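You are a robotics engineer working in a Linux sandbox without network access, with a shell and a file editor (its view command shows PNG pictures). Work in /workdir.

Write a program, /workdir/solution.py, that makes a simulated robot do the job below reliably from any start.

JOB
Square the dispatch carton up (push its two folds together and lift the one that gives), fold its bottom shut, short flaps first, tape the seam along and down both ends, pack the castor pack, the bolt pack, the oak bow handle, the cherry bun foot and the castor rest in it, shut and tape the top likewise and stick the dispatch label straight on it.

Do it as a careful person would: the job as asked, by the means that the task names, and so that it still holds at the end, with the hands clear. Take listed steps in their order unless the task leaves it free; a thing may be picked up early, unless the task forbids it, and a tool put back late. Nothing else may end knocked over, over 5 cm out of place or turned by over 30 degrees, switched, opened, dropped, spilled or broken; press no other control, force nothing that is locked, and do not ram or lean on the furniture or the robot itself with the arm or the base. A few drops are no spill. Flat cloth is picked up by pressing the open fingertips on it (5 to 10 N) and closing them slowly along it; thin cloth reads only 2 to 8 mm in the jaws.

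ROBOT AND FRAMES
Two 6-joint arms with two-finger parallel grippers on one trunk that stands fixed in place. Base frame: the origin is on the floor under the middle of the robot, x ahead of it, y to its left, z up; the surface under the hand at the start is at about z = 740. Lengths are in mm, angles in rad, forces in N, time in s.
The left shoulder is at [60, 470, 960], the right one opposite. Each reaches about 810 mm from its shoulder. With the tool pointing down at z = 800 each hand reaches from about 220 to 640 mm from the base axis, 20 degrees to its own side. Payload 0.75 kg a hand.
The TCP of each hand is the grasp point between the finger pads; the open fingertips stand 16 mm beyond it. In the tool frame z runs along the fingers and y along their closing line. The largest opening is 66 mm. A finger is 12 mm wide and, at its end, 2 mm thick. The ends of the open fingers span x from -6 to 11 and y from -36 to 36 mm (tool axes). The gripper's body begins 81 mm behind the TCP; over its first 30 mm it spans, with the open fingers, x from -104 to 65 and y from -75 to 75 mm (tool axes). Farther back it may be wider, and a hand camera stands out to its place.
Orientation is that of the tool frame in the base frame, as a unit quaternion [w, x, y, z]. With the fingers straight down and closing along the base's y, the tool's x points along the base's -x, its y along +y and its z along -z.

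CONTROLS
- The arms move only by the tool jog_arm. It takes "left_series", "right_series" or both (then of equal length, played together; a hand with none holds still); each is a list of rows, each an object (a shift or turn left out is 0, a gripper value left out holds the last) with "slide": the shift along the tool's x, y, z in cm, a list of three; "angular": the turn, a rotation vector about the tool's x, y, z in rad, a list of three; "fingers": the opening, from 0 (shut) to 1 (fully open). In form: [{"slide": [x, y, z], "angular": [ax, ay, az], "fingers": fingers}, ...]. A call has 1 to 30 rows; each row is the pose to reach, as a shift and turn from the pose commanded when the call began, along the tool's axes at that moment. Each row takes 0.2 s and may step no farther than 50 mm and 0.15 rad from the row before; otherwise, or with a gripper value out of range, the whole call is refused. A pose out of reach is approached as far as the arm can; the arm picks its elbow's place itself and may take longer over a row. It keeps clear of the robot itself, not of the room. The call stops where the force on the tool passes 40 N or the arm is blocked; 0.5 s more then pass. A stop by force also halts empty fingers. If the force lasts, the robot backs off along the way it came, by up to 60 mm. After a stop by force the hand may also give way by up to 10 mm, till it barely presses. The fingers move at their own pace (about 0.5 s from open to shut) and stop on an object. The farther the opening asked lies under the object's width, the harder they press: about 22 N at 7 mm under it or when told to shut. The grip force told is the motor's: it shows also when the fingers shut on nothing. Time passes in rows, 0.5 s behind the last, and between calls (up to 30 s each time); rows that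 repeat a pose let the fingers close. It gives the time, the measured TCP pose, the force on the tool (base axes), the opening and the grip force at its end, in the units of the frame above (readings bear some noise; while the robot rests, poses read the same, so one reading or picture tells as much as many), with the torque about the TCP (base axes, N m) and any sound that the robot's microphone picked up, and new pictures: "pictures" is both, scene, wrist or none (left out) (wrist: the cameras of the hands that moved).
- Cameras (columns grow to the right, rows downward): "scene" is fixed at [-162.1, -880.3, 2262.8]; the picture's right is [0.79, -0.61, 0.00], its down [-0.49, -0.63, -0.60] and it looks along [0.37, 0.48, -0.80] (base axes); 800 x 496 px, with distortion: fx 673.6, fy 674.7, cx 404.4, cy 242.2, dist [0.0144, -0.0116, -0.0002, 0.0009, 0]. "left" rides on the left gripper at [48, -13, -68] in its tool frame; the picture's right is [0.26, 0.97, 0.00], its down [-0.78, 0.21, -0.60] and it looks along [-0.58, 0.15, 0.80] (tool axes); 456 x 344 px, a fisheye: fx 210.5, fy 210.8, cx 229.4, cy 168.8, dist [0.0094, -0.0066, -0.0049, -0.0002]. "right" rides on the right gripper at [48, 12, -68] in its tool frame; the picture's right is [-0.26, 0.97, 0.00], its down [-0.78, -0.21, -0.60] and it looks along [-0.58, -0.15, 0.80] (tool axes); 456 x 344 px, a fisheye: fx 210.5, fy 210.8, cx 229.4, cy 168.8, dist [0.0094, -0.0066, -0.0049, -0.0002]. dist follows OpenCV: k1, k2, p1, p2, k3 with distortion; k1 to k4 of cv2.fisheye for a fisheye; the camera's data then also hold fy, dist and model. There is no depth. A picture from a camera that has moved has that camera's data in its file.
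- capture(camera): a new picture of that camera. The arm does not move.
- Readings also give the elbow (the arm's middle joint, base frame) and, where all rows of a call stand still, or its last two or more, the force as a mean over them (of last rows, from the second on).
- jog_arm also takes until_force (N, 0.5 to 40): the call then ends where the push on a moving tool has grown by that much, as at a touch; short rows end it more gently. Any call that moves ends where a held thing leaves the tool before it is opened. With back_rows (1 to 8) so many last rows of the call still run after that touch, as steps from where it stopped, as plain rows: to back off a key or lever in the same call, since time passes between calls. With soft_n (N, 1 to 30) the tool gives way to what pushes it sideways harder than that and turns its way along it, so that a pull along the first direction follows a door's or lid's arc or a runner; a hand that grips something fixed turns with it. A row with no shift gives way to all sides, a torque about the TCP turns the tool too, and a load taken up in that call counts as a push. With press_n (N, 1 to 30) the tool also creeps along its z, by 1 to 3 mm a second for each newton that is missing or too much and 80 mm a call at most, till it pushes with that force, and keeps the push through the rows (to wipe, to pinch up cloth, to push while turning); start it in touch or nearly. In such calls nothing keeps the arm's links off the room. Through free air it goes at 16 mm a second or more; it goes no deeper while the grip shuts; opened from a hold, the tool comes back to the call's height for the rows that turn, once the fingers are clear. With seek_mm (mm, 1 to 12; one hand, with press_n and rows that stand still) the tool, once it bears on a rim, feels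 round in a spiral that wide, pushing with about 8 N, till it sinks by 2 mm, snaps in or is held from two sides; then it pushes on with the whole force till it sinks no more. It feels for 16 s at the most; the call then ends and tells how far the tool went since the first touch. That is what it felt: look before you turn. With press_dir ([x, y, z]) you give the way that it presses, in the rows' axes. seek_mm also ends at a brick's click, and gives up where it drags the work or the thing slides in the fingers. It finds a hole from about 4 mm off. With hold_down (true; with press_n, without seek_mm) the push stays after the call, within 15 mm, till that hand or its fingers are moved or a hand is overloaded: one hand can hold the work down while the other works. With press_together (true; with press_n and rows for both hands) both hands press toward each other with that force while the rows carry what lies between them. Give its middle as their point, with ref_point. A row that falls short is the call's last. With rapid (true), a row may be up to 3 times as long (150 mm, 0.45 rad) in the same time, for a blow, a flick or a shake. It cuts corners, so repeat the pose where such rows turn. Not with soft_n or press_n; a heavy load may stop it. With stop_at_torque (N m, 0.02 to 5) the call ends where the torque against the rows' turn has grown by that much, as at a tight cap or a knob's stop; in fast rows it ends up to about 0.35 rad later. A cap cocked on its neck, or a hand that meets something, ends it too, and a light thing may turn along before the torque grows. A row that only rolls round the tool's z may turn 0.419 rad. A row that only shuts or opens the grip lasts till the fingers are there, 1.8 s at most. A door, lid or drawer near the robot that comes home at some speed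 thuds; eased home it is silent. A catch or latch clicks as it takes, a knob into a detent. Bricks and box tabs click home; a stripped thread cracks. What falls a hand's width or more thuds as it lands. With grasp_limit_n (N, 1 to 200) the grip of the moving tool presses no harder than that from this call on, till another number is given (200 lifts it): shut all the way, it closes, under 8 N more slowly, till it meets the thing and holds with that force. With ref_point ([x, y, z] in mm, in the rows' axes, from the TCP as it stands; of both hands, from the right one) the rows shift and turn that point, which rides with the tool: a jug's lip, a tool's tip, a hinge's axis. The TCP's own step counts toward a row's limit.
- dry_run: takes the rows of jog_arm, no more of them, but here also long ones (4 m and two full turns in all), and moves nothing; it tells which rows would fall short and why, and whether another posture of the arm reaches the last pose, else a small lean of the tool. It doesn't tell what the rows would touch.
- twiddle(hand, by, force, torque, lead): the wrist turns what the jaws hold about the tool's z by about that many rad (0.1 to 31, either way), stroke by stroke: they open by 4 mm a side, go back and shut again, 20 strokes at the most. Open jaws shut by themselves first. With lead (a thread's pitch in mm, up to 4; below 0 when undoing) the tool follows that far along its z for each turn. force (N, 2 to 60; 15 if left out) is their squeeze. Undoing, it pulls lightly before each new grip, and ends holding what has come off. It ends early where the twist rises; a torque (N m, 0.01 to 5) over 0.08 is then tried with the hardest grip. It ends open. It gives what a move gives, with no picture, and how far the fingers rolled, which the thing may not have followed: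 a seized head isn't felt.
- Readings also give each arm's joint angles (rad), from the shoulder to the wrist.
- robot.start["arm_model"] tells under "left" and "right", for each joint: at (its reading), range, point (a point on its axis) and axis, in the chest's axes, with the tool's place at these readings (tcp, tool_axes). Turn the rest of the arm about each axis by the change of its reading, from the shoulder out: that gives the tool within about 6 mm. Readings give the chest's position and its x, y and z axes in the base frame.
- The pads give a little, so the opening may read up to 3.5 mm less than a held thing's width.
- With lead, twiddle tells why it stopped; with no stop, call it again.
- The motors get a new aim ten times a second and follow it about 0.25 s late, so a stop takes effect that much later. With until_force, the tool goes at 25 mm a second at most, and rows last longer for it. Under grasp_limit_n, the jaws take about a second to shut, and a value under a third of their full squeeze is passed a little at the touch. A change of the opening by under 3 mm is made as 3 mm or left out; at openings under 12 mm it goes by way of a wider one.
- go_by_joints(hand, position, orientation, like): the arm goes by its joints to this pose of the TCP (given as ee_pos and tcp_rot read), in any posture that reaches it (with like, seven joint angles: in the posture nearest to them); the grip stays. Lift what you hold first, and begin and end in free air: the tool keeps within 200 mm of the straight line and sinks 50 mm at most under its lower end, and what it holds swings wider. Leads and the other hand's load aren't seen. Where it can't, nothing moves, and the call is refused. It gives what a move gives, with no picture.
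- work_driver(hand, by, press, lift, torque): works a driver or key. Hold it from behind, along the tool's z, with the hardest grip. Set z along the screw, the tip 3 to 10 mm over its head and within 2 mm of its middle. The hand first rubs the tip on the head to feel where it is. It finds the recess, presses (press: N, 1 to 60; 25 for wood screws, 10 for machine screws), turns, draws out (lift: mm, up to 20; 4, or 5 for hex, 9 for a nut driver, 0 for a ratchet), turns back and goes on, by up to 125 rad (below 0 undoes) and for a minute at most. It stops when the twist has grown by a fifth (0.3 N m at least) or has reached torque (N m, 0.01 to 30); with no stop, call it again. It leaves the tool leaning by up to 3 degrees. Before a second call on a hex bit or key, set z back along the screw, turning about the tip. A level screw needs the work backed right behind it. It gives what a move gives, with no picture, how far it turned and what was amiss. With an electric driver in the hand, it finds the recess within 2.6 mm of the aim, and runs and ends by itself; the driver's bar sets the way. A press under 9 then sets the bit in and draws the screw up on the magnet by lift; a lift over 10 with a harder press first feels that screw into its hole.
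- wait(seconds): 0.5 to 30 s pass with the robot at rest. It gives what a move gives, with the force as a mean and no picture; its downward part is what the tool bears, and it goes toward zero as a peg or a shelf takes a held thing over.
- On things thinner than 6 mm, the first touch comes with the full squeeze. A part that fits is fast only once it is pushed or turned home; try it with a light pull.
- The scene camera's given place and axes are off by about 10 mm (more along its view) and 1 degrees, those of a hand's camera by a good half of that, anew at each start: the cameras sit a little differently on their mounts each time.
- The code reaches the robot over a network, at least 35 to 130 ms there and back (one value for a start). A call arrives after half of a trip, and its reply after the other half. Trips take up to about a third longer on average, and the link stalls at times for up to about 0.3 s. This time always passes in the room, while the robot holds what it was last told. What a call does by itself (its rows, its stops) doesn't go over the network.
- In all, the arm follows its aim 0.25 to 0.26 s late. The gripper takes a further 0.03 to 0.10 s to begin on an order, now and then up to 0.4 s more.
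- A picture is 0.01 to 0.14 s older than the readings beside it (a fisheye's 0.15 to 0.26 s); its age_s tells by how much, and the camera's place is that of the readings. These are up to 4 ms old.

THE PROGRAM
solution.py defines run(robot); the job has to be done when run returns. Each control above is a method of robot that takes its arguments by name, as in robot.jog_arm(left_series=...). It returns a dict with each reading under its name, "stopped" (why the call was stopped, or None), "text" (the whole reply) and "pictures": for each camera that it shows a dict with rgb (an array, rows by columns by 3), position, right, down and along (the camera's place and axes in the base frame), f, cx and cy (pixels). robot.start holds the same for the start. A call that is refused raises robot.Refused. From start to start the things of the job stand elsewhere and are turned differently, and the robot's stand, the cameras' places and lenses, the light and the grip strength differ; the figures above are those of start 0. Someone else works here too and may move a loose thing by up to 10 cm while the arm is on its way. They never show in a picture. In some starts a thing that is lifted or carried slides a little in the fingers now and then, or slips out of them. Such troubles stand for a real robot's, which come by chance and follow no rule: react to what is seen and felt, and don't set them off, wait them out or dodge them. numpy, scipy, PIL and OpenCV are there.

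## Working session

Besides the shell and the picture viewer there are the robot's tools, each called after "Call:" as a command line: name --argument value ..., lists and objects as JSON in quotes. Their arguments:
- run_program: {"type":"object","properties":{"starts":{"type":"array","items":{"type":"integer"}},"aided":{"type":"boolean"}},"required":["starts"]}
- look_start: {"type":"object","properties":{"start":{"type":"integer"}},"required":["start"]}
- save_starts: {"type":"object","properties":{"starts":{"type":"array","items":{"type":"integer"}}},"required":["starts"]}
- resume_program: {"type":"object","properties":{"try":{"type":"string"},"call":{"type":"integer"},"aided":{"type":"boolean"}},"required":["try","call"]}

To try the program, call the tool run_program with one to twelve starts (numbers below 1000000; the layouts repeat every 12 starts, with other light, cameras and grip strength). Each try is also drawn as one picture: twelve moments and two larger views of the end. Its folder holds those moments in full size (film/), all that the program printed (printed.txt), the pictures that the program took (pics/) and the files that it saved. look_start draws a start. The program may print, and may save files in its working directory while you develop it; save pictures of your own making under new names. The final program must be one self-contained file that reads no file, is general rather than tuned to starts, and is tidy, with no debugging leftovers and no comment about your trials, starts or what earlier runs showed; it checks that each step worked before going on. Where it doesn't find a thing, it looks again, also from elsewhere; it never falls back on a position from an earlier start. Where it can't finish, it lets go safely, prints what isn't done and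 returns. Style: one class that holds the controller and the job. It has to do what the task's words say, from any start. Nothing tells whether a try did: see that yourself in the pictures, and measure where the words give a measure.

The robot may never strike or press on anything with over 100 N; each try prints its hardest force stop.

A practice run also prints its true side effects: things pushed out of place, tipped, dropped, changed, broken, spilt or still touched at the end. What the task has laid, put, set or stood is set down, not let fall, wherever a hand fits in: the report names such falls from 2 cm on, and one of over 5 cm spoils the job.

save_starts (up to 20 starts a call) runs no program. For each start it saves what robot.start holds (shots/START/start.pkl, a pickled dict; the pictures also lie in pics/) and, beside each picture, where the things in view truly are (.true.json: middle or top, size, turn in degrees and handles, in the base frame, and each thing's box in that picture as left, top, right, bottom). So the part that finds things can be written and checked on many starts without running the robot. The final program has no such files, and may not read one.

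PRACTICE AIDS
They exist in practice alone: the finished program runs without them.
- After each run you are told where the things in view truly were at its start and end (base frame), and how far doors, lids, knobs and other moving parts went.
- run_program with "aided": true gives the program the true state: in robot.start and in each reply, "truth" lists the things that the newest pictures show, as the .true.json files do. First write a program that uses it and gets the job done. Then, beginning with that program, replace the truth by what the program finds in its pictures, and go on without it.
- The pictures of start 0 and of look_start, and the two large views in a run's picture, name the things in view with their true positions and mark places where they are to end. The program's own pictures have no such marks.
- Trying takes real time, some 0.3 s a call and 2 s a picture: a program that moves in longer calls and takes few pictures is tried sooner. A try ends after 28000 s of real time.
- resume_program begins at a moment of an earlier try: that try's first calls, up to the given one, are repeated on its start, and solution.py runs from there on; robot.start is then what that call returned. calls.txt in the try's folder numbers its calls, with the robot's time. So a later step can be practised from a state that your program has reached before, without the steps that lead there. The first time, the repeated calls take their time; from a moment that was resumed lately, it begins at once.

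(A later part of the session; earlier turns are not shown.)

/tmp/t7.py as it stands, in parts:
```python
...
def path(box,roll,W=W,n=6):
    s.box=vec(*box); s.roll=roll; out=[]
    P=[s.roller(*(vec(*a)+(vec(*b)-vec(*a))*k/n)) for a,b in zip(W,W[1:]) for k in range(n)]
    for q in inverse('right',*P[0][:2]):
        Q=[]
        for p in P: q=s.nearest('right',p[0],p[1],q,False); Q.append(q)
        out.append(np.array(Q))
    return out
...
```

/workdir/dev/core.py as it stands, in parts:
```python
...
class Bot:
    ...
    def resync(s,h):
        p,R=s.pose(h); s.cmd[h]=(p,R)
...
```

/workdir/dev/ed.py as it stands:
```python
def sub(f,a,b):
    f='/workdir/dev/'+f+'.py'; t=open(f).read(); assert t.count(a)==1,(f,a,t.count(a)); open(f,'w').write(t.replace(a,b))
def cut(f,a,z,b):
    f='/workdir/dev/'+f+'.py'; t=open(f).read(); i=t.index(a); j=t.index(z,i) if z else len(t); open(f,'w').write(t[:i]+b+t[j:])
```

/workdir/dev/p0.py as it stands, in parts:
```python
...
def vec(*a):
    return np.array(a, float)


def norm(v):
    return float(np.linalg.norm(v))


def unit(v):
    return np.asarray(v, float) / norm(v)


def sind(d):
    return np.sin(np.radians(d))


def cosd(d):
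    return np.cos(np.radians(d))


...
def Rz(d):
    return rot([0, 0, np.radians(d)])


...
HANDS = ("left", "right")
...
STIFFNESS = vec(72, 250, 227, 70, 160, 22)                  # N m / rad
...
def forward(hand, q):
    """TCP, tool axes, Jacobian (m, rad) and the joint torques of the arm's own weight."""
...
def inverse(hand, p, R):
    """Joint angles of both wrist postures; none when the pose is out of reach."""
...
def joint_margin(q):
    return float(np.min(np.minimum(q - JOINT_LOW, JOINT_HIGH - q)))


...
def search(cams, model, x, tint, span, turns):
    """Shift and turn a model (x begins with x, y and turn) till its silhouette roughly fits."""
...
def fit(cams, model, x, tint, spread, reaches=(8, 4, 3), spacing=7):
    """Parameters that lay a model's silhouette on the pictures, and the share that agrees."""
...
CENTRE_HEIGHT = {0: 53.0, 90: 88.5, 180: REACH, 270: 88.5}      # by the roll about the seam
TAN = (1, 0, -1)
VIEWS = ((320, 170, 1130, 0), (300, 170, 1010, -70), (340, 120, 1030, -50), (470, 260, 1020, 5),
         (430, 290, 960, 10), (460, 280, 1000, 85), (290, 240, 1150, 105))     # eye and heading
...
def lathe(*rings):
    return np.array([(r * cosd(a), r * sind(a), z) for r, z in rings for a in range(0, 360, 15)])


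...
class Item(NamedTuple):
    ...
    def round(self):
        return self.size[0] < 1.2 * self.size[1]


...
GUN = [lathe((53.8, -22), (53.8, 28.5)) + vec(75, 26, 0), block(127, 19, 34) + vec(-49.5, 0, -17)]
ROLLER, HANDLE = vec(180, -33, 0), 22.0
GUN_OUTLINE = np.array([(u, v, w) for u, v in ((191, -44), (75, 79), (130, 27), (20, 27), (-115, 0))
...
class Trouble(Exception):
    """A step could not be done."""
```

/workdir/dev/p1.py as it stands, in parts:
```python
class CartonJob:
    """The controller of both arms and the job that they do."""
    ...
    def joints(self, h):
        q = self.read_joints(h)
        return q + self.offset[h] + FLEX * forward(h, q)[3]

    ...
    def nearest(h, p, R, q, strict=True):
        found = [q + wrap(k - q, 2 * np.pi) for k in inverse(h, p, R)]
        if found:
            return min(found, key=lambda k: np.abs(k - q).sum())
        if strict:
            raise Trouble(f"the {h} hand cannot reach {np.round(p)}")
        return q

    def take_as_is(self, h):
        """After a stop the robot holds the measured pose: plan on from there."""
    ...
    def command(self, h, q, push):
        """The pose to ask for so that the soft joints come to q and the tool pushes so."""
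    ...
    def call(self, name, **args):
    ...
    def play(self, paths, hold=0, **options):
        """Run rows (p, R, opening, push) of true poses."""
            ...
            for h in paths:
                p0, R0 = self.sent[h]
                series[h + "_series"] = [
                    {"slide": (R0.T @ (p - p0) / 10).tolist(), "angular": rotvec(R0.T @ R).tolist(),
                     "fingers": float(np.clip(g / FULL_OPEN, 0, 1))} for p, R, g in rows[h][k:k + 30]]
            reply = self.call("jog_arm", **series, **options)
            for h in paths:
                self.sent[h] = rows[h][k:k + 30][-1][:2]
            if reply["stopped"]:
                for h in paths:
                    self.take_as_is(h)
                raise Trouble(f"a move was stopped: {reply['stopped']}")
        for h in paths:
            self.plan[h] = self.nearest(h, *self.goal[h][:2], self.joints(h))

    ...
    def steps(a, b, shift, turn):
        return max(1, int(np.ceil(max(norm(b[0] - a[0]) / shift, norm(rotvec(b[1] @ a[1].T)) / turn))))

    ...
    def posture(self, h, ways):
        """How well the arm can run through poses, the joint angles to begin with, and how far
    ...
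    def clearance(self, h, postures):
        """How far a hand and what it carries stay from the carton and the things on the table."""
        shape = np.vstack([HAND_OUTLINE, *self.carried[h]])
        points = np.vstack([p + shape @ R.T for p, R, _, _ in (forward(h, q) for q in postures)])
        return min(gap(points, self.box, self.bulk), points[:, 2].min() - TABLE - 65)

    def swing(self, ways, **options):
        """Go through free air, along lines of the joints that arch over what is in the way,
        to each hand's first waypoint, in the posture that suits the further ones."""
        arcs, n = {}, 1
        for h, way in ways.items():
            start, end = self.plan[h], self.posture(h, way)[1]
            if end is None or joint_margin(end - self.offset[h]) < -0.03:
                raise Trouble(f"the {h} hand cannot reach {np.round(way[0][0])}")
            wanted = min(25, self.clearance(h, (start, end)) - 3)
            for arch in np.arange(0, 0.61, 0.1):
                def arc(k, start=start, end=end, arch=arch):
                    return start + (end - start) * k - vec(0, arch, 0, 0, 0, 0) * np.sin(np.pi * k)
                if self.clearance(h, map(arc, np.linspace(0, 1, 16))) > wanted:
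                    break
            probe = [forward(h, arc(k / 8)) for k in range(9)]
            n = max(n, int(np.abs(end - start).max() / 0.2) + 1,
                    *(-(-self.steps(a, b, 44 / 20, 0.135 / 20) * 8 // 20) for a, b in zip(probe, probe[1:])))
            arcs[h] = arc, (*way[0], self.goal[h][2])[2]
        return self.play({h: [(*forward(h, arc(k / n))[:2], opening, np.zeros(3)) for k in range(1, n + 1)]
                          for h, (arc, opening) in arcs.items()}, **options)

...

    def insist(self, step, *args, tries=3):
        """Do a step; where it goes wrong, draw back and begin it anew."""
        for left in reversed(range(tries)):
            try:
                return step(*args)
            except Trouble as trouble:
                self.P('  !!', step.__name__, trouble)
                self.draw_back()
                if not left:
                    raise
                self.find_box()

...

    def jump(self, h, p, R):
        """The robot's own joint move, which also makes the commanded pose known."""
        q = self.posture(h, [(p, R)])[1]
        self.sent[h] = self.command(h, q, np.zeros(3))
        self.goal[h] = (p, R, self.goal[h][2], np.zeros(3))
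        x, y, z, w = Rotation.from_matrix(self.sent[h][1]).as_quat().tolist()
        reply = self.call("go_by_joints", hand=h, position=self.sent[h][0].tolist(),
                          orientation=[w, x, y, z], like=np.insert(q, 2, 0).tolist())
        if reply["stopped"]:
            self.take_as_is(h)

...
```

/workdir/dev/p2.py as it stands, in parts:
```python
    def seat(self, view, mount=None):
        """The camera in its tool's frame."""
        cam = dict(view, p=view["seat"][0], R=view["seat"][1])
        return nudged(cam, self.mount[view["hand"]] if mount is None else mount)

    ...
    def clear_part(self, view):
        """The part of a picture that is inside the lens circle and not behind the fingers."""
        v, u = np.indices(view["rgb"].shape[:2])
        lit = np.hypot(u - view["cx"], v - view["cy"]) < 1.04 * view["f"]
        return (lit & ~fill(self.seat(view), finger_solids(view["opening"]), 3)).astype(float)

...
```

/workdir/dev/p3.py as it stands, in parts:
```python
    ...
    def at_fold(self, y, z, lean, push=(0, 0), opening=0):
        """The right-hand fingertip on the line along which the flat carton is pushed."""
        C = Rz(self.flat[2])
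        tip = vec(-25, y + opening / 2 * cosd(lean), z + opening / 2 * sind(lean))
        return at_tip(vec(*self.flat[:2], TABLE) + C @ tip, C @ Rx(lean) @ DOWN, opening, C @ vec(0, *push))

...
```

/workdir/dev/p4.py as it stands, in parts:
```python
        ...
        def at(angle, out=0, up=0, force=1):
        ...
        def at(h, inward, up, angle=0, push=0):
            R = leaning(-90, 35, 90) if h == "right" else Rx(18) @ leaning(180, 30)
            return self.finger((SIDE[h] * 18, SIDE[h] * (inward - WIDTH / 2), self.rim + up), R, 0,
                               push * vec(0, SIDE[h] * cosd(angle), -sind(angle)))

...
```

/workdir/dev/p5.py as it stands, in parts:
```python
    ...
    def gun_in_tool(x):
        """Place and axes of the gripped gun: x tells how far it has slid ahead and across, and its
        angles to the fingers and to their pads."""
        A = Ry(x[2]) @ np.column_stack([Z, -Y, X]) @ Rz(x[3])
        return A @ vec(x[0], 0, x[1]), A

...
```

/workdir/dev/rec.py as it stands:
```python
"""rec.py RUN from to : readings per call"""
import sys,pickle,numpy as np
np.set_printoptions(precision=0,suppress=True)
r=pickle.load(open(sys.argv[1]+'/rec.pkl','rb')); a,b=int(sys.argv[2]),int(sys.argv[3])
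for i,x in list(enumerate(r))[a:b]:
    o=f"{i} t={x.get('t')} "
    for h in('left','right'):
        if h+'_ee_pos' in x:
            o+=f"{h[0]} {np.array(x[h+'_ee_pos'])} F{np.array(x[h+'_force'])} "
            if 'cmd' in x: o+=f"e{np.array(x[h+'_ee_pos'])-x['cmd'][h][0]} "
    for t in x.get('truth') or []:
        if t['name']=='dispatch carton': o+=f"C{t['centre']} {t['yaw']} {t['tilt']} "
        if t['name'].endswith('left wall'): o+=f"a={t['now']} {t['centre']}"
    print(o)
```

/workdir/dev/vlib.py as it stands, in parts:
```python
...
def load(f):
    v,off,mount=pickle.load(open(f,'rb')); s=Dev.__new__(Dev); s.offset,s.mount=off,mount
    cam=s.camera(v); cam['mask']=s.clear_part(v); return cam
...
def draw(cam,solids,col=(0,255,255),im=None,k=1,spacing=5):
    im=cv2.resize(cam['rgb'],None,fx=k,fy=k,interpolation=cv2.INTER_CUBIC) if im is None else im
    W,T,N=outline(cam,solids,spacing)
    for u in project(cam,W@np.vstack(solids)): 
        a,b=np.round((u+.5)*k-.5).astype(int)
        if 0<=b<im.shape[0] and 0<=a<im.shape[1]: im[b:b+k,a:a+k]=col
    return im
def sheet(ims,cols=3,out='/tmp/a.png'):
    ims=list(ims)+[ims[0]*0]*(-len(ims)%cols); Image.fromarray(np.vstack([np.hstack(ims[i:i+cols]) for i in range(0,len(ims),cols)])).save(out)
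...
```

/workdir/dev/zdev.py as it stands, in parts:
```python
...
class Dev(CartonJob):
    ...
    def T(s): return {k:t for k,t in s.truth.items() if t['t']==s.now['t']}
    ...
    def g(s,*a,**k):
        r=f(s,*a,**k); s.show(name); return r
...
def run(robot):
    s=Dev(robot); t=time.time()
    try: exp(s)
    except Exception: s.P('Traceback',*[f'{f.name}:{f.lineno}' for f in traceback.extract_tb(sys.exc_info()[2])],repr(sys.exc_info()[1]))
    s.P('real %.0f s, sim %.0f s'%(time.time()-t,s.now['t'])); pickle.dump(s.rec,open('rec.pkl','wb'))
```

View /tmp/a.png

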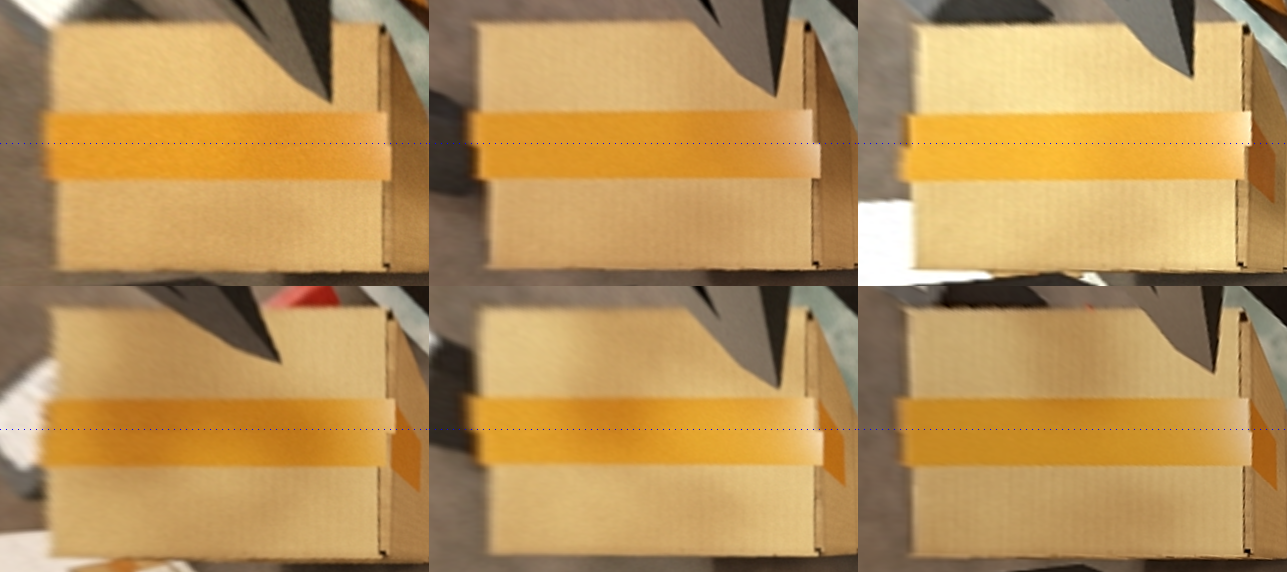

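```bash
cd /workdir; python3 - <<'E'
import re,glob,subprocess
for d in sorted(glob.glob('runs/07[1-3]_*')):
    t=subprocess.run(['dev/lg',d],capture_output=True,text=True).stdout
    o=[]
    for l in t.split('\n'):
        m=re.search(r'g(\d+) tw(\S+) true \[(\S+) (\S+) (\S+)\] model \[(\S+) (\S+) (\S+)\]',l)
        if m and 'measured' in l: o=o[:0] if not o or len(o)<3 else o
        if m: o.append(f"{m[1]}:{float(m[4]):.0f}/{float(m[7]):.0f}")
        m=re.search(r'in hand \[(.*)\] (....)',l)
        if m: ih=m[1]+' q'+m[2]
        m=re.search(r'fit .* err \[(\S+) (\S+) (\S+)',l)
        if m and not len(o)>1: e='boxlat %.0f yaw %s'%(-.707*(float(m[1])+float(m[2])),m[3])
    if o: print(d[5:],*o[:10],'|',ih,e)
E
```

```text
071_start3 56:5/-1 56:4/0 57:4/-2 58:5/-3 58:7/-0 57:6/0 57:1/-6 60:2/-12 61:1/-17 64:26/-1 | -2.5 -8.2 55.8 0.7 q0.85 boxlat 1 yaw 0.3]
072_start13 55:3/-1 56:2/-0 56:-2/-4 57:5/-2 57:3/-2 58:6/0 58:9/1 58:5/-1 58:4/-4 58:4/-2 | -5.2 -10.7 58 -0.8 q0.80 boxlat -1 yaw 0.1]
072_start15 56:2/-0 56:6/-1 56:3/-4 56:4/-3 57:7/-1 57:7/-0 57:9/1 56:4/-1 56:1/-3 57:6/-1 | -4.5 -6.8 54.9 0.3 q0.69 boxlat 1 yaw 1.2]
072_start17 51:-18/0 51:-3/-1 52:-3/-4 53:1/-1 53:3/0 54:7/1 54:10/2 54:8/-1 51:-5/-4 51:1/1 | -3.1 -9.8 52.3 0.3 q0.84 boxlat 1 yaw 0.5]
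072_start19 54:1/0 55:-7/0 55:-11/-3 56:-6/-3 57:-1/-0 58:6/3 59:7/1 62:16/-1 63:15/-4 60:10/-1 | -2.4 -15.5 60.9 -1.4 q0.57 boxlat 4 yaw 0.9]
073_start12 56:4/-1 56:4/-1 56:2/-3 56:-1/-6 58:11/1 58:13/0 59:20/2 62:24/-1 62:22/-3 61:23/-1 | -1.6 -7.5 56.8 0.6 q0.66 boxlat 6 yaw 1
073_start14 53:-4/-1 54:0/-2 54:-1/-4 55:-4/-8 55:5/-2 56:15/3 59:23/1 62:30/-3 63:28/-5 62:35/0 | -1.8 -6 54.6 0.1 q0.81 boxlat 1 yaw 1.1]
073_start16 55:11/0 55:4/1 55:-0/-3 55:-1/-5 56:4/-1 57:6/1 57:10/2 58:7/-3 58:5/-4 58:8/-1 | -0.9 -6.2 45.8 0.8 q0.64 boxlat 14 yaw -0.4]
```

```bash
cd /workdir; python3 - <<'E'
import sys; sys.path.insert(0,'/workdir/dev')
from vlib import *
ims=[]
for r in ('073_start12','073_start14','073_start16','072_start19'):
    fs=sorted(glob.glob(f'/workdir/runs/{r}/views/1[012]*_r.pkl')); print(r,[f[-9:] for f in fs])
for r,n in (('073_start12','110'),('073_start12','117'),('073_start14','117'),('073_start16','117')):
    ims.append(cv2.resize(load(f'/workdir/runs/{r}/views/{n}_r.pkl')['rgb'],None,fx=1.5,fy=1.5))
sheet(ims,2)
E
```

```text
073_start12 ['101_r.pkl', '103_r.pkl', '105_r.pkl', '110_r.pkl', '117_r.pkl']
073_start14 ['101_r.pkl', '103_r.pkl', '105_r.pkl', '110_r.pkl', '117_r.pkl']
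073_start16 ['101_r.pkl', '103_r.pkl', '105_r.pkl', '110_r.pkl', '117_r.pkl']
072_start19 ['103_r.pkl', '106_r.pkl', '111_r.pkl', '118_r.pkl']
```

View /tmp/a.png

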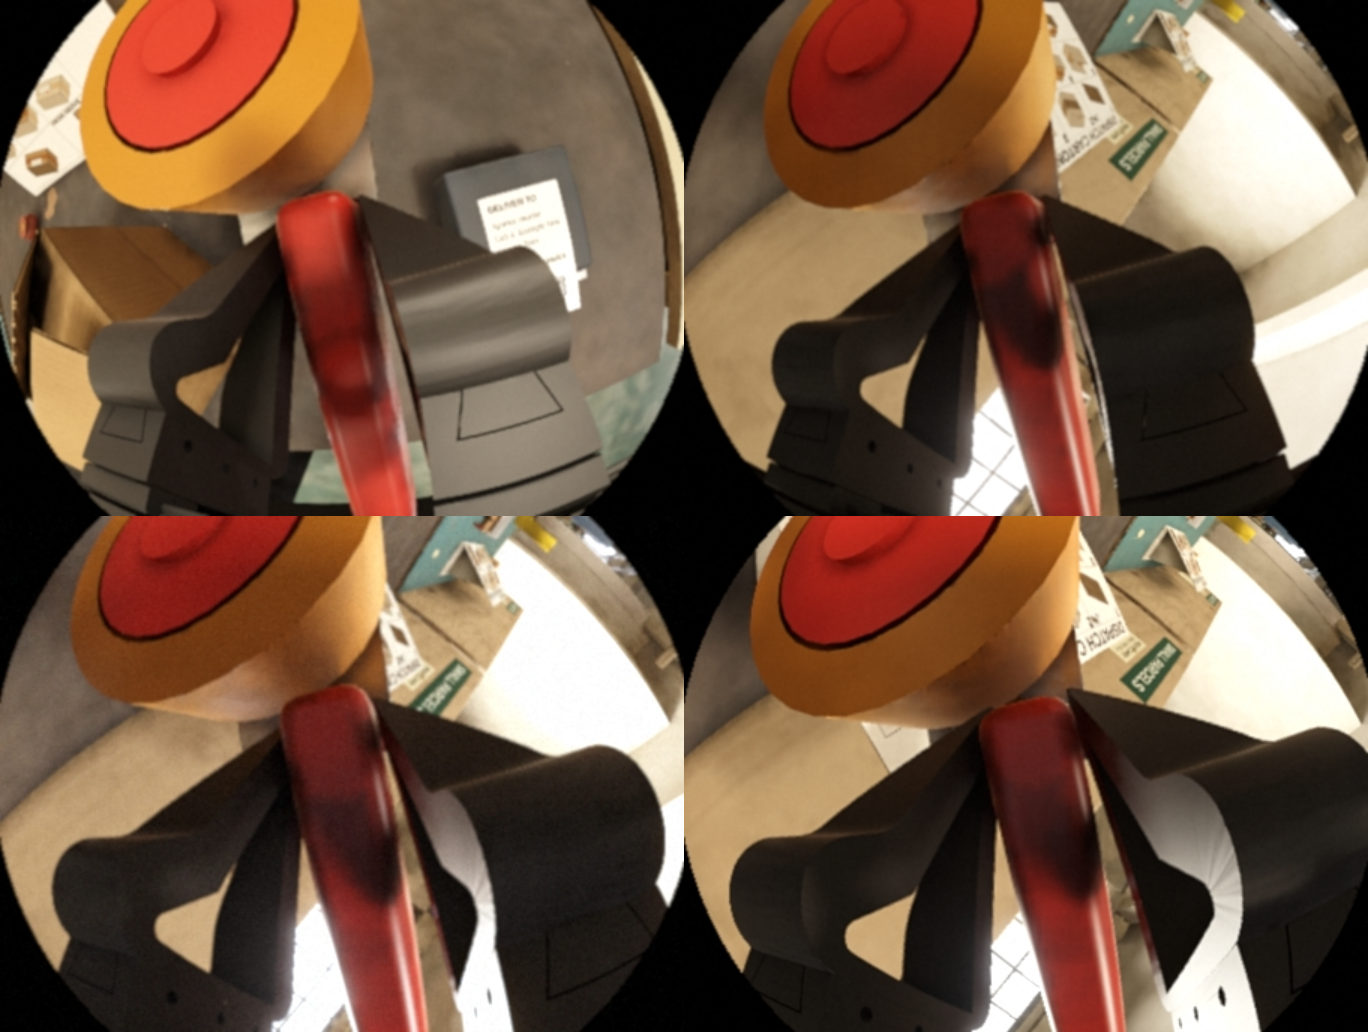

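```bash
cd /workdir; cat > dev/tgun.py <<'E'
import sys; sys.path.insert(0,'/workdir/dev')
from vlib import *
def loadg(f):
    v,off,mount=pickle.load(open(f,'rb')); s=Dev.__new__(Dev); s.offset,s.mount=off,mount
    cam=dict(s.seat(v),mask=s.clear_part(v)); g=v['truth'].get('red tape gun')
    if g is None or not 17<v['opening']<27: return None
    p,R=forward('right',v['q']+off['right'])[:2]; c=R.T@(vec(*g['centre'])-p); k=R.T@(vec(*g['handles'][0])-p)
    d=c-k; u=unit(d*vec(1,0,1)); tw=np.degrees(np.arctan2(-d[1],norm(d[[0,2]])))-10.8
    ut=u*cosd(tw)-Y*sind(tw); vt=-Y*cosd(tw)-u*sind(tw); rt=k+236*ut-33*vt
    return cam,np.degrees(np.arctan2(u[0],u[2])),tw,rt
V=[(f,loadg(f)) for f in sorted(glob.glob('/workdir/runs/07[1-9]_*/views/1*_r.pkl'))]; V=[(f,*v) for f,v in V if v]
RED=(1,-1.5,0)
def mk(shape):
    def model(x):
        p,A=CartonJob.gun_in_tool(x); return [p+s@A.T for s in shape]
    return model
if __name__=='__main__':
    ims=[]
    for f,cam,g,tw,rt in V:
        o=f"{f[14:26]} {f[-9:-6]} true {g:.1f} {tw:.1f} |"
        for shape,tint,spread in (([lathe((38,28),(38,29))+vec(75,26,0)],RED,vec(5,5,5,2)),([lathe((38,28),(38,29))+vec(75,26,0),GUN[1]],RED,vec(5,5,5,2)),(GUN,TAN,vec(5,5,5,2))):
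            x,q=max((fit([cam],mk(shape),vec(0,-5,55+t,0),tint,spread,(20,10,5),3) for t in (0,-8,8)),key=lambda f:f[1])
            p,A=CartonJob.gun_in_tool(x); e=A.T@(p+A@ROLLER-rt)
            o+=f" {x} q{q:.2f} e{e[2]:.0f} |"
            if len(shape)==2 and tint==RED: ims.append(draw(cam,mk(shape)(x),spacing=3))
        print(o)
    sheet(ims[:9])
E
python3 dev/tgun.py | sed 's/  */ /g'
```

```text
071_start3/v 103 true 57.6 -1.1 | [ 0. -9.1 56.6 1.6] q0.98 e-10 | [ 0.3 -9.5 56.8 1.7] q0.96 e-10 | [-0.1 -1.9 52.9 1. ] q0.79 e-15 |
071_start3/v 110 true 55.9 -0.5 | [ 1.7 -14.3 57.3 2.4] q1.00 e-7 | [-1.2 -8.9 54.8 0.9] q0.80 e-9 | [-2.5 -8.1 55.8 0.7] q0.84 e-5 |
072_start13/ 111 true 56.7 -1.6 | [-1.4 -7.3 56.1 1.1] q0.98 e-8 | [-1.1 -7.8 56.3 1.3] q0.91 e-7 | [-2.5 -2.8 54.2 0.5] q0.89 e-9 |
072_start13/ 118 true 55.3 -1.7 | [ -0.7 -12.3 56.3 1. ] q1.00 e-10 | [ -2.1 -10.2 55.4 0.3] q0.96 e-11 | [ -5.2 -10.8 58. -0.8] q0.80 e-4 |
072_start15/ 106 true 56.7 -0.1 | [-3. -9.2 56.5 1.6] q1.00 e-8 | [-3.2 -8.5 56. 1.5] q0.86 e-9 | [-4. -8.4 56.9 1. ] q0.85 e-6 |
072_start15/ 113 true 56.2 -0.5 | [ -0.7 -14.2 57.1 2.7] q0.98 e-8 | [ -1.4 -12.7 56.3 2.4] q0.85 e-9 | [-4.6 -7.1 55.1 0.3] q0.68 e-7 |
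072_start17/ 106 true 56.2 -0.5 | [-2. -6.4 54.5 2.2] q0.97 e-10 | [-0.9 -7.8 55.1 2.8] q0.74 e-10 | [-2.5 -7.3 56.9 1.6] q0.87 e-4 |
072_start17/ 113 true 50.8 -1.0 | [ 2.8 -12. 51.2 2.2] q0.94 e-7 | [-1.5 -7.7 49.5 0. ] q0.64 e-8 | [-3.1 -9.7 52.2 0.3] q0.82 e-1 |
072_start19/ 111 true 54.6 -1.1 | [-1.3 -8.1 54.2 -0.1] q1.00 e-8 | [ 0.6 -10.7 55.3 0.7] q0.62 e-7 | [-2.2 -8.9 55.8 -0.6] q0.68 e-4 |
072_start19/ 118 true 54.1 -0.4 | [ 3.7 -11.5 55.4 0.5] q1.00 e-6 | [ 0.3 -7. 53.9 -1.5] q0.79 e-7 | [-2. -7.5 55. -1.2] q0.78 e-4 |
073_start12/ 110 true 56.8 -2.2 | [ 2.4 -6.7 56.2 2.3] q0.98 e-9 | [ 1.9 -5.8 55.9 2.1] q0.90 e-9 | [ 0.1 -5.3 57. 1.1] q0.86 e-5 |
073_start12/ 117 true 55.9 -1.2 | [ 3.7 -11.4 56.4 3. ] q1.00 e-11 | [-0.7 -4.8 53.6 0.7] q0.78 e-13 | [-1.6 -7.5 56.9 0.6] q0.67 e-5 |
073_start14/ 110 true 55.2 -1.0 | [ 3.1 -6.2 54.5 3.2] q0.98 e-8 | [ 1.7 -4.4 53.7 2.7] q0.80 e-9 | [-0.1 -5.5 55.8 1.8] q0.74 e-3 |
073_start14/ 117 true 53.3 -0.9 | [ 5.1 -10.4 54.3 2.9] q1.00 e-9 | [-0.2 -4.3 51.9 0.4] q0.79 e-10 | [-1.8 -6. 54.6 0.1] q0.82 e-3 |
073_start16/ 110 true 55.4 -0.7 | [-2.1 -7.7 54.9 1.2] q0.88 e-9 | [-1.1 -9.3 56. 1.4] q0.87 e-8 | [-4. -6.2 55.1 0.6] q0.75 e-7 |
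073_start16/ 117 true 54.9 -0.5 | [ 0.6 -10.7 55.1 3.3] q0.98 e-0 | [-4.8 -4.5 52.9 -0. ] q0.81 e-1 | [-5. -7.6 56.3 1.1] q0.73 e6 |
073_start16/ 132 true 57.5 -7.3 | [ 3. -10.8 58.4 -2.8] q0.94 e3 | [-6.4 0.4 53.9 -8.3] q0.61 e0 | [-4.7 -7.1 60.5 -7.6] q0.61 e12 |
073_start16/ 137 true 44.8 -1.5 | [ 3.6 -6.2 44.6 2.9] q0.98 e-1 | [-3.8 -0.1 42.6 -0.9] q0.77 e-1 | [-0.8 -6.2 45.7 0.9] q0.66 e3 |
```

```bash
cd /workdir; cat > /tmp/t.py <<'E'
import sys; sys.path.insert(0,'/workdir/dev')
from tgun import *
for name,shape,tint,spread in (('tan',GUN,TAN,vec(5,5,5,2)),*[(f'hub r{r} w{w} u{u} v{v}',[lathe((r,w-1),(r,w))+vec(u,v,0)],RED,vec(*sp)) for r,w,u,v,sp in ((38,29,75,26,(5,5,5,2)),(38,29,75,26,(1,1,5,2)),(38.5,26,75,26,(1,1,5,2)),(39.5,26,75,26,(1,1,5,2)),(38,22,75,26,(1,1,5,2)),(38,22,75,26,(1,.3,5,2)))]):
    E=[]
    for f,cam,g,tw,rt in V:
        if 'start16' in f and '110' not in f: continue
        x,q=max((fit([cam],mk(shape),vec(0,-2,55+t,0),tint,spread,(20,10,5),3) for t in (0,-8,8)),key=lambda f:f[1])
        p,A=CartonJob.gun_in_tool(x); E.append([*(A.T@(p+A@ROLLER-rt)),x[0],x[1],x[2]-g,x[3]-tw,q*10])
    E=np.array(E); print(name,spread,'mean',E.mean(0),'sd',E.std(0))
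E
python3 /tmp/t.py | sed 's/  */ /g'
```

```text
tan [5. 5. 5. 2.] mean [-0.3 6. -5.6 -2.4 -6.8 0. 1.4 7.9] sd [2.7 4.1 3.2 1.5 2.3 1.8 1. 0.7]
hub r38 w29 u75 v26 [5. 5. 5. 2.] mean [ 3.9 10.2 -8.3 0.9 -10. 0.2 2.8 9.8] sd [3.8 4.9 1.6 2.4 2.7 1. 1.1 0.3]
hub r38 w29 u75 v26 [1. 1. 5. 2.] mean [ 3.6 10. -8.6 0.6 -9.6 -0. 2.8 9.8] sd [3.7 4.7 1.3 2.2 2.6 0.9 1. 0.2]
hub r38.5 w26 u75 v26 [1. 1. 5. 2.] mean [ 5. 11.1 -6.5 1.7 -7.3 -0.1 3.1 9.7] sd [3.8 4.9 1.5 2.4 2.8 1. 1.1 0.3]
hub r39.5 w26 u75 v26 [1. 1. 5. 2.] mean [ 7.8 13.3 -8.3 4. -8.8 -0.2 3.8 9.8] sd [4.1 5. 1.5 2.6 3. 1. 1.1 0.3]
hub r38 w22 u75 v26 [1. 1. 5. 2.] mean [ 3.8 10.2 -1.5 0.7 -2.8 0. 2.8 9.8] sd [3.5 4.8 1.2 2.1 2.2 0.7 1.1 0.3]
hub r38 w22 u75 v26 [1. 0.3 5. 2. ] mean [ 3.8 10.3 -1.3 0.8 -2.9 0.1 2.8 9.8] sd [3.2 5.1 1.5 2.2 1.8 0.7 1.2 0.3]
```

```bash
cd /workdir; python3 - <<'E'
import pickle,numpy as np,glob,re
for d in sorted(glob.glob('runs/07[2-3]*')):
    try: r=pickle.load(open(d+'/rec.pkl','rb'))
    except Exception: continue
    for h in('left','right'):
        Q=[(i,np.degrees(np.delete(x[h+'_joint angles'],2)).round().astype(int)) for i,x in enumerate(r) if h+'_joint angles' in x]
        c=[(i,int(a[4]),int(b[4])) for (_,a),(i,b) in zip(Q,Q[1:]) if a[4]*b[4]<0]
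        print(d[5:],h[0],len(c),c[:9],'near',[(i,int(q[4])) for i,q in Q if abs(q[4])<8][:8])
E
```

```text
072_start13 l 6 [(54, 73, -73), (61, -74, 58), (139, 80, -51), (145, -73, 65), (158, 71, -79), (164, -69, 52)] near []
072_start13 r 4 [(54, 80, -81), (61, -73, 60), (158, 73, -78), (164, -68, 54)] near []
072_start15 l 6 [(49, 82, -84), (56, -73, 59), (134, 82, -50), (140, -72, 66), (153, 72, -78), (159, -68, 53)] near []
072_start15 r 4 [(49, 81, -78), (56, -74, 58), (153, 72, -80), (159, -69, 52)] near [(101, 4), (102, 5), (103, 7), (127, 5), (128, 5), (129, 5)]
072_start17 l 6 [(49, 74, -71), (56, -74, 58), (134, 80, -52), (140, -73, 65), (153, 71, -79), (159, -69, 52)] near []
072_start17 r 4 [(49, 79, -83), (56, -74, 59), (153, 72, -79), (159, -69, 53)] near []
072_start19 l 6 [(54, 70, -76), (61, -73, 59), (139, 82, -50), (145, -72, 66), (158, 72, -78), (164, -69, 53)] near []
072_start19 r 4 [(54, 73, -83), (61, -74, 59), (158, 73, -79), (164, -68, 54)] near []
073_start12 l 2 [(49, 73, -80), (56, -75, 57)] near []
073_start12 r 2 [(49, 78, -80), (56, -74, 58)] near []
073_start14 l 2 [(49, 80, -83), (56, -76, 56)] near []
073_start14 r 2 [(49, 81, -78), (56, -75, 58)] near []
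073_start16 l 2 [(49, 69, -77), (56, -76, 57)] near [(143, 2), (144, 1), (145, 2)]
073_start16 r 2 [(49, 71, -85), (56, -76, 56)] near []
073_start20 l 0 [] near []
073_start20 r 0 [] near []
```

```bash
cd /workdir; python3 - <<'E'
import pickle,numpy as np,glob,re,sys
sys.path.insert(0,'/workdir'); from solution import *
for d in sorted(glob.glob('runs/07[0-3]*')):
    try: r=pickle.load(open(d+'/rec.pkl','rb'))
    except Exception: continue
    o=d[5:]
    for h in('left','right'):
        E=[]
        for i,x in enumerate(r):
            if 'cmd' in x and h+'_ee_pos' in x and not ('073_start1' in d and i>130):
                q=np.delete(x[h+'_joint angles'],2); qc=CartonJob.nearest(h,*x['cmd'][h],q,False)
                E.append((norm(x['cmd'][h][0]-x[h+'_ee_pos']),i,np.degrees(qc-q).round(1),np.round(x[h+'_force'])))
        e=max(E,key=lambda e:e[0]); o+=f' | {h[0]} {e[0]:.0f} @{e[1]} {e[2]} F{e[3]}'
    print(re.sub(' +',' ',o))
E
dev/lg runs/073_start20 | head -30; python3 dev/rec.py runs/073_start20 29 35
```

```text
070_start1 | l 13 @5 [ 0.3 -1.8 0.2 -0.2 -0.5 -0.4] F[ 2. -3. 1.] | r 9 @8 [ 0.4 -0.8 -0.5 0. -0. -0.4] F[-2. -1. 1.]
070_start3 | l 14 @5 [ 0.2 -1.6 -0.2 0.1 -0.1 -0.4] F[ 2. -2. -0.] | r 11 @5 [-0.1 -0.4 -1. 0.4 0.2 -0.2] F[-2. 0. 1.]
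070_start5 | l 13 @5 [ 0.1 -1.6 0. -0.1 -0.4 -0.2] F[ 2. -3. -1.] | r 10 @5 [-0.1 -0.2 -1.1 0.5 0.5 -0.1] F[-4. 0. 1.]
070_start7 | l 11 @2 [ 0.4 -0.3 -1.3 0.2 -0. -0.2] F[-2. 1. -0.] | r 10 @5 [-0.2 0. -1.5 0.4 0.5 -0. ] F[-2. 0. 1.]
071_start1 | l 32 @51 [ 4. 0.3 -0.1 0.3 0.4 0.3] F[ 2. 14. 14.] | r 50 @51 [ 5.6 -0.6 -2. 1.8 -0.9 0.4] F[ -2. -23. 4.]
071_start3 | l 69 @31 [ 6.7 1.1 0.6 1.3 -0.3 -0.1] F[ 5. 18. 18.] | r 51 @111 [ 3.4 -3. 0.5 2.1 0.8 1.3] F[ 9. -6. -5.]
071_start5 | l 25 @55 [-1.5 1.7 0.7 -1.7 -0.6 0. ] F[-0. -4. 22.] | r 26 @74 [ 0. -1.6 -2.3 -0.1 1.1 -0.2] F[-0. -0. -1.]
071_start7 | l 25 @35 [ 3.4 0.2 -0.2 0.4 0.2 0.2] F[-0. 15. 19.] | r 47 @35 [ 5.4 -0.5 -2.3 1.5 -0.8 0.8] F[ -3. -22. 4.]
072_start13 | l 47 @88 [ 4. -1.1 0.9 1. -0.4 0.6] F[6. 4. 4.] | r 51 @38 [ 5.7 -0.5 -1.9 1.8 -1. 0.8] F[ -2. -22. 4.]
072_start15 | l 70 @33 [ 6.7 1.2 0.1 1.2 -0.2 0.1] F[ 2. 19. 20.] | r 48 @114 [ 3.1 -2.5 -0.3 1.5 1. 1.6] F[ 8. -4. -6.]
072_start17 | l 42 @82 [ 3.3 -1.5 -0.5 0.7 0.1 0.4] F[5. 3. 1.] | r 50 @33 [ 5.4 -0.5 -2. 1.9 -0.8 0.6] F[ -3. -21. 3.]
072_start19 | l 43 @88 [ 3.7 -0.2 0.2 0.8 0. 0.6] F[5. 4. 4.] | r 45 @119 [ 3. -2.3 -0.5 1.2 1.2 1.8] F[ 6. -6. -3.]
073_start12 | l 51 @33 [ 5.5 0.4 0.5 0.7 0.5 -0.1] F[ 8. 13. 13.] | r 47 @119 [ 2.3 -2.4 -1.5 1.5 0.7 1.3] F[ 4. -4. -6.]
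073_start14 | l 64 @33 [6.2 0.6 0.5 1. 0.5 0. ] F[ 7. 13. 12.] | r 44 @33 [ 4.4 -0.6 -2.4 1.1 -1.4 0.5] F[ -7. -20. 4.]
073_start16 | l 43 @83 [ 3.6 -1.1 0.2 0.9 0.1 0.6] F[7. 3. 5.] | r 45 @119 [ 2.4 -2.4 -1.3 1.5 0.4 0.9] F[ 3. -3. -7.]
073_start20 | l 20 @60 [-0.1 -1.1 -1.9 -0.2 0.4 0.8] F[-0. 0. -2.] | r 26 @58 [ 0.6 -2.6 -0.6 -0.5 -0.3 0.8] F[ 1. -0. -2.]
cal [444.6 38.4 13.3] [-0.9 -0.1 -0.2 3.5 -1.3 1.8] [-0.4 -0 0.2 0.6 -1.8 3.2]
 find tape gun [524.7 -356.6 10 ] 1.0
 roll 63.6960671191609 -381.23331003196193
 hover [-11.8 -3.7 0.1 4.4] 0.6
 table [127.9 1.4] [-301.3 -0.3]
 >> 34 stopped in row 12 (right hand): the arm was blocked; the commanded pose is now the measured one
 !! a move was stopped: stopped in row 12 (right hand): the arm was blocked; the commanded pose is now the measured one
 flat [444.7 40.5 13.2 1.5] 0.96
 hover [-12 -0.2 0.3 4.8] 0.5672727272727273
 table [127.6 1 ] [-301.7 -0.5]
 >> 47 stopped in row 11 (right hand): the arm was blocked; the commanded pose is now the measured one
 !! a move was stopped: stopped in row 11 (right hand): the arm was blocked; the commanded pose is now the measured one
 flat [444.8 42.6 13.4 1.5] 0.9513274336283186
 hover [-10.9 -0.7 0.1 4.8] 0.5781818181818181
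 table [128.9 1.1] [-302.4 -0.4]
 >> 60 stopped in row 11 (right hand): the arm was blocked; the commanded pose is now the measured one
 !! a move was stopped: stopped in row 11 (right hand): the arm was blocked; the commanded pose is now the measured one
 flat [445.4 47.5 13.5 1.5] 0.9626373626373627
 hover [-11 -1 0 4.8] 0.5945454545454545
 table [128 1.1] [-301.5 -0.4]
 >> 73 stopped in row 12 (right hand): the arm was blocked; the commanded pose is now the measured one
 !! a move was stopped: stopped in row 12 (right hand): the arm was blocked; the commanded pose is now the measured one
 flat [445.9 51.8 13.4 1.3] 0.9582417582417583
 hover [-11 -1 0.2 4.9] 0.5727272727272728
 table [128.9 1.2] [-300.6 -0.2]
 >> 86 stopped in row 11 (right hand): the arm was blocked; the commanded pose is now the measured one
 !! a move was stopped: stopped in row 11 (right hand): the arm was blocked; the commanded pose is now the measured one
 flat [446.2 56.4 13.7 1.4] 0.9625550660792952
Traceback run:1710 g:1849 square_up:1065 Trouble('the carton did not stay square')
real 197 s, sim 149 s
29 t=41.9 l [381. 171. 758.] F[ 2. -1. -2.] e[ -6.   3. -14.] r [ 483. -265.  776.] F[ 0. -0.  1.] e[-1. -4. -4.] C[440.0, 41.0, 742.0] -77.0 0 a=2.0 [432.0, 75.0, 749.0]
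30 t=44.0 l [376. 162. 752.] F[-0. -0. 10.] e[-0. -3.  3.] r [ 483. -265.  775.] F[-0.  0.  2.] e[-2. -4. -4.] C[440.0, 41.0, 742.0] -77.0 0 a=2.0 [432.0, 75.0, 749.0]
31 t=45.6 l [376. 162. 752.] F[-0. -2.  8.] e[-0. -3.  3.] r [ 482. -265.  756.] F[-3. -3.  9.] e[-2. -4. -1.] C[440.0, 41.0, 742.0] -77.0 0 a=2.0 [432.0, 75.0, 749.0]
32 t=46.6 l [376. 163. 752.] F[ 3. -5.  9.] e[ 6. -7.  8.] r [ 480. -265.  760.] F[ 2. -0. -1.] e[ -8.  -6. -18.] C[440.0, 41.0, 742.0] -77.0 0 a=2.0 [432.0, 75.0, 749.0]
33 t=49.4 l [374. 161. 752.] F[-2.  3.  6.] r [ 484. -247.  769.] F[-0. -0.  0.] C[440.0, 46.0, 742.0] -77.0 0 a=3.4 [432.0, 80.0, 751.0]
34 t=53.8 l [ 383.  169. 1086.] F[-0. -0. -1.] e[ -1.   0. -20.] r [ 485. -251. 1102.] F[-4. -1. -1.] e[  1.  -2. -16.] C[440.0, 46.0, 742.0] -77.0 0 a=2.0 [432.0, 81.0, 749.0]
```

```bash
cd /workdir; dev/lg runs/072_start13 | head -12; dev/lg runs/072_start19 | head -12; python3 - <<'E'
import sys
sys.path.insert(0,'/workdir'); from solution import *
L=[(472,56,-16),(424,23,16),(503,19,-16),(491,16,-21),(408,37,-6),(446,53,-2),(490,40,0),(386,64,1),(440,42,13),(489,70,-2),(440,40,0),(474,10,-12),(410,40,3),(520,40,10),(380,40,20)]
s=Dev.__new__(Dev)
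for k,f in enumerate(L):
    s.flat=vec(*f,2); o=[]
    for h,w in (('left',s.at_fold(128,0,-30)),('right',s.at_fold(-290,8,20))):
        q=inverse(h,*w[:2])
        if not q: o.append(0); continue
        J=forward(h,q[0])[2]; C=(J/STIFFNESS@J.T)[:3,:3]*1000; o.append(norm(C@Rz(f[2])@Y))
    print(k,f,np.round(o,2).tolist())
E
```

```text
cal [425.8 24.8 17 ] [-0.1 -0 0.2 0 -0 -0.4] [0.7 -0.3 0.8 -0.9 -2.6 1.2]
 find tape gun [456.8 -356.4 3.1] 0.9931506849315068
 roll -2.803804084795904 -366.4721688607278
 MOVED 27 carton [424.0, 24.0, 742.0] [428.0, 47.0, 742.0]
 flat [427.8 45.4 -1 1.6] 0.9604651162790697
 roll 109.05323262218666 -369.9438607303513
 hover [-10.9 -0.6 -1.3 2.9] 0.4911971830985916
 table [129.9 0.5] [-301.7 -0.5]
[39] lift t=64.6 C[430, 51, 742] y-92 t0 a=15.9 
 [129.4 0.5] [-278.1 49.1]
[40] 40 t=66.4 C[426, 50, 742] y-94 t0 a=43.2 
 [123.2 0.7] [-245.6 117.3]
cal [387.3 62.5 1 ] [0.7 0.1 -0.3 -1.6 -0.4 1.5] [2.2 -0.1 0.5 -5.9 -2 -1.8]
 find tape gun [354.2 -334.4 -8.2] 0.991304347826087
 roll 38.340960286136635 -382.498659577494
 flat [390.4 68.3 -6.3 1.7] 0.9666666666666667
 roll 83.88544477273612 -380.78028168584996
 hover [-7.4 2.4 0.2 3.5] 0.6459854014598541
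 table [129.8 1.8] [-301.5 0.8]
[39] lift t=62.9 a=15.3 
 [128.8 2.1] [-281.3 46.9]
[40] 40 t=64.7 a=42.4 
 [123.2 2.1] [-249.2 117.5]
[44] hook55 t=73.0 a=56.6 
0 (472, 56, -16) [3.66, 1.54]
1 (424, 23, 16) [1.61, 3.28]
2 (503, 19, -16) [4.32, 1.68]
3 (491, 16, -21) [4.48, 1.4]
4 (408, 37, -6) [2.41, 1.52]
5 (446, 53, -2) [2.53, 2.15]
6 (490, 40, 0) [2.96, 2.77]
7 (386, 64, 1) [1.79, 1.82]
8 (440, 42, 13) [1.78, 3.31]
9 (489, 70, -2) [2.97, 2.67]
10 (440, 40, 0) [2.4, 2.2]
11 (474, 10, -12) [3.69, 1.66]
12 (410, 40, 3) [1.97, 2.11]
13 (520, 40, 10) [2.65, 4.16]
14 (380, 40, 20) [1.44, 3.13]
```

```bash
cd /workdir; sed -i 's/((38,29,75,26,(5,5,5,2)).*(38,22,75,26,(1,.3,5,2)))\]/((37,21,75,26,(1,1,5,2)),(37,21,75,28,(1,1,5,2)),(37.5,21,77,27,(1,1,5,2)),(38,21,78,28,(1,1,5,2)))]/' /tmp/t.py; python3 /tmp/t.py | sed 's/  */ /g'; cat dev/ed.py dev/mk.sh
```

```text
tan [5. 5. 5. 2.] mean [-0.3 6. -5.6 -2.4 -6.8 0. 1.4 7.9] sd [2.7 4.1 3.2 1.5 2.3 1.8 1. 0.7]
hub r37 w21 u75 v26 [1. 1. 5. 2.] mean [ 1.2 8.2 1.4 -1.4 -0.5 0.2 2.1 9.8] sd [3.6 4.6 1.2 2.2 2.3 0.7 1. 0.3]
hub r37 w21 u75 v28 [1. 1. 5. 2.] mean [-0.5 3.3 1.6 -2. -0.7 0.4 0.6 9.8] sd [3.4 4.7 1.3 2.2 2.2 0.7 1.1 0.2]
hub r37.5 w21 u77 v27 [1. 1. 5. 2.] mean [-0.2 7. 0.6 -2.5 -1.4 0.3 1.8 9.7] sd [3.5 4.7 1.3 2.3 2.2 0.7 1.1 0.2]
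hub r38 w21 u78 v28 [1. 1. 5. 2.] mean [-0.7 5.8 -0.2 -2.7 -2.2 0.3 1.4 9.8] sd [3.5 4.9 1.3 2.3 2.2 0.6 1.1 0.2]
def sub(f,a,b):
    f='/workdir/dev/'+f+'.py'; t=open(f).read(); assert t.count(a)==1,(f,a,t.count(a)); open(f,'w').write(t.replace(a,b))
def cut(f,a,z,b):
    f='/workdir/dev/'+f+'.py'; t=open(f).read(); i=t.index(a); j=t.index(z,i) if z else len(t); open(f,'w').write(t[:i]+b+t[j:])
#!/bin/bash
cd /workdir/dev; cat p?.py e0.py ${1:-e.py} zdev.py > ../solution.py; python3 -m py_compile ../solution.py && echo ok
```

```bash
cd /workdir
python3 - <<'E'
import sys; sys.path.insert(0,'/workdir/dev')
from ed import *
sub('p0',"TAN = (1, 0, -1)\n","TAN, RED = (1, 0, -1), (1, -1.5, 0)\n")
sub('p0',"ROLLER, HANDLE = vec(180, -33, 0), 22.0","HUB, ROLLER, HANDLE = lathe((38, 20), (38, 21)) + vec(78, 28, 0), vec(180, -33, 0), 22.0")
# shortfalls
sub('p1','''            if reply["stopped"]:
                for h in paths:
                    self.take_as_is(h)
                raise Trouble(f"a move was stopped: {reply['stopped']}")
''','''            if reply["stopped"] or "out of reach" in reply["text"]:
                for h in paths:
                    self.take_as_is(h)
                raise Trouble(f"a move ended early: {reply['stopped'] or 'the arm fell short'}")
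''')
cut('p1','    def swing(self, ways','    def insist(','''    def swing(self, ways, hold=0, tries=3):
        """Go through free air, along lines of the joints that arch over what is in the way,
        to each hand's first waypoint, in the posture that suits the further ones."""
        arcs, n = {}, 1
        for h, way in ways.items():
            start, end = self.plan[h], self.posture(h, way)[1]
            if end is None or joint_margin(end - self.offset[h]) < -0.03:
                raise Trouble(f"the {h} hand cannot reach {np.round(way[0][0])}")
            wanted = min(25, self.clearance(h, (start, end)) - 3)
            for arch in np.arange(0, 0.61, 0.1):
                def arc(k, start=start, end=end, arch=arch):
                    return start + (end - start) * k - vec(0, arch, 0, 0, 0, 0) * np.sin(np.pi * k)
                if self.clearance(h, map(arc, np.linspace(0, 1, 16))) > wanted:
                    break
            probe = [forward(h, arc(k / 8)) for k in range(9)]
            n = max(n, int(np.abs(end - start).max() / 0.2) + 1,
                    *(-(-self.steps(a, b, 44 / 20, 0.135 / 20) * 8 // 20) for a, b in zip(probe, probe[1:])))
            arcs[h] = arc, (*way[0], self.goal[h][2])[2]
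        try:
            self.play({h: [(*forward(h, arc(k / n))[:2], opening, np.zeros(3)) for k in range(1, n + 1)]
                       for h, (arc, opening) in arcs.items()}, hold)
        except Trouble:
            # Rows can stall where a wrist is straight; a joint move gets through there.
            if not tries or self.now["stopped"] or min(abs(self.plan[h][4]) for h in ways) > 0.25:
                raise
            for h, (arc, _) in arcs.items():
                self.jump(h, self.plan[h], arc(1)[4])
            self.swing(ways, hold, tries - 1)

    def jump(self, h, q, side=0):
        """The robot's own joint move, which also makes the commanded pose known. A wrist that is
        nearly straight is bent, to the given side."""
        if abs(q[4]) < 0.25:
            q = np.r_[q[:4], np.copysign(0.3, side or q[4]), q[5]]
        p, R = self.command(h, q, np.zeros(3))
        x, y, z, w = Rotation.from_matrix(R).as_quat().tolist()
        reply = self.call("go_by_joints", hand=h, position=p.tolist(), orientation=[w, x, y, z],
                          like=np.insert(q, 2, 0).tolist())
        self.sent[h], self.goal[h] = (p, R), (*forward(h, q)[:2], self.goal[h][2], np.zeros(3))
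        if reply["stopped"]:
            self.take_as_is(h)

    def draw_back(self):
        """Raise both hands out of whatever they are at."""
        for _ in range(3):
            paths = {}
            for h in HANDS:
                self.trim[h] = np.zeros(6)
                self.plan[h] = q = self.joints(h)
                paths[h] = [(*forward(h, q)[:2], self.goal[h][2], np.zeros(3))] * 2
                while paths[h][-1][0][2] < 1090 and len(paths[h]) < 30:
                    p, R, *rest = paths[h][-1]
                    up = self.nearest(h, p + 20 * Z, R, q, strict=False)
                    straight = joint_margin(up) > 0.05 and 0 < np.abs(up - q).max() < 0.2
                    q = up if straight else q - vec(0, 0.05, 0, 0, 0, 0)
                    paths[h].append((*forward(h, q)[:2], *rest))
            with suppress(Trouble):
                self.play(paths)
                break
        for h in HANDS:
            with suppress(Trouble):
                self.jump(h, self.joints(h))

''')
cut('p1','    def jump(self, h, p, R):',None,'')
t=open('/workdir/dev/p1.py').read().rstrip('\n')+'\n'; open('/workdir/dev/p1.py','w').write(t)
print(open('/workdir/dev/p1.py').read()[-900:]); print(open('/workdir/dev/p2.py').read()[:300])
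E
```

```text
 0, 0, 0, 0)
                    paths[h].append((*forward(h, q)[:2], *rest))
            with suppress(Trouble):
                self.play(paths)
                break
        for h in HANDS:
            with suppress(Trouble):
                self.jump(h, self.joints(h))

    def insist(self, step, *args, tries=3):
        """Do a step; where it goes wrong, draw back and begin it anew."""
        for left in reversed(range(tries)):
            try:
                return step(*args)
            except Trouble as trouble:
                self.P('  !!', step.__name__, trouble)
                self.draw_back()
                if not left:
                    raise
                self.find_box()

    def grip(self, openings, rows=3, **options):
        return self.play({h: [(*self.goal[h][:2], g, self.goal[h][3])] * rows
                          for h, g in openings.items()}, **options)

    def seat(self, view, mount=None):
        """The camera in its tool's frame."""
        cam = dict(view, p=view["seat"][0], R=view["seat"][1])
        return nudged(cam, self.mount[view["hand"]] if mount is None else mount)

    def camera(self, view, offset=None, mount=None):
        """The cam
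```

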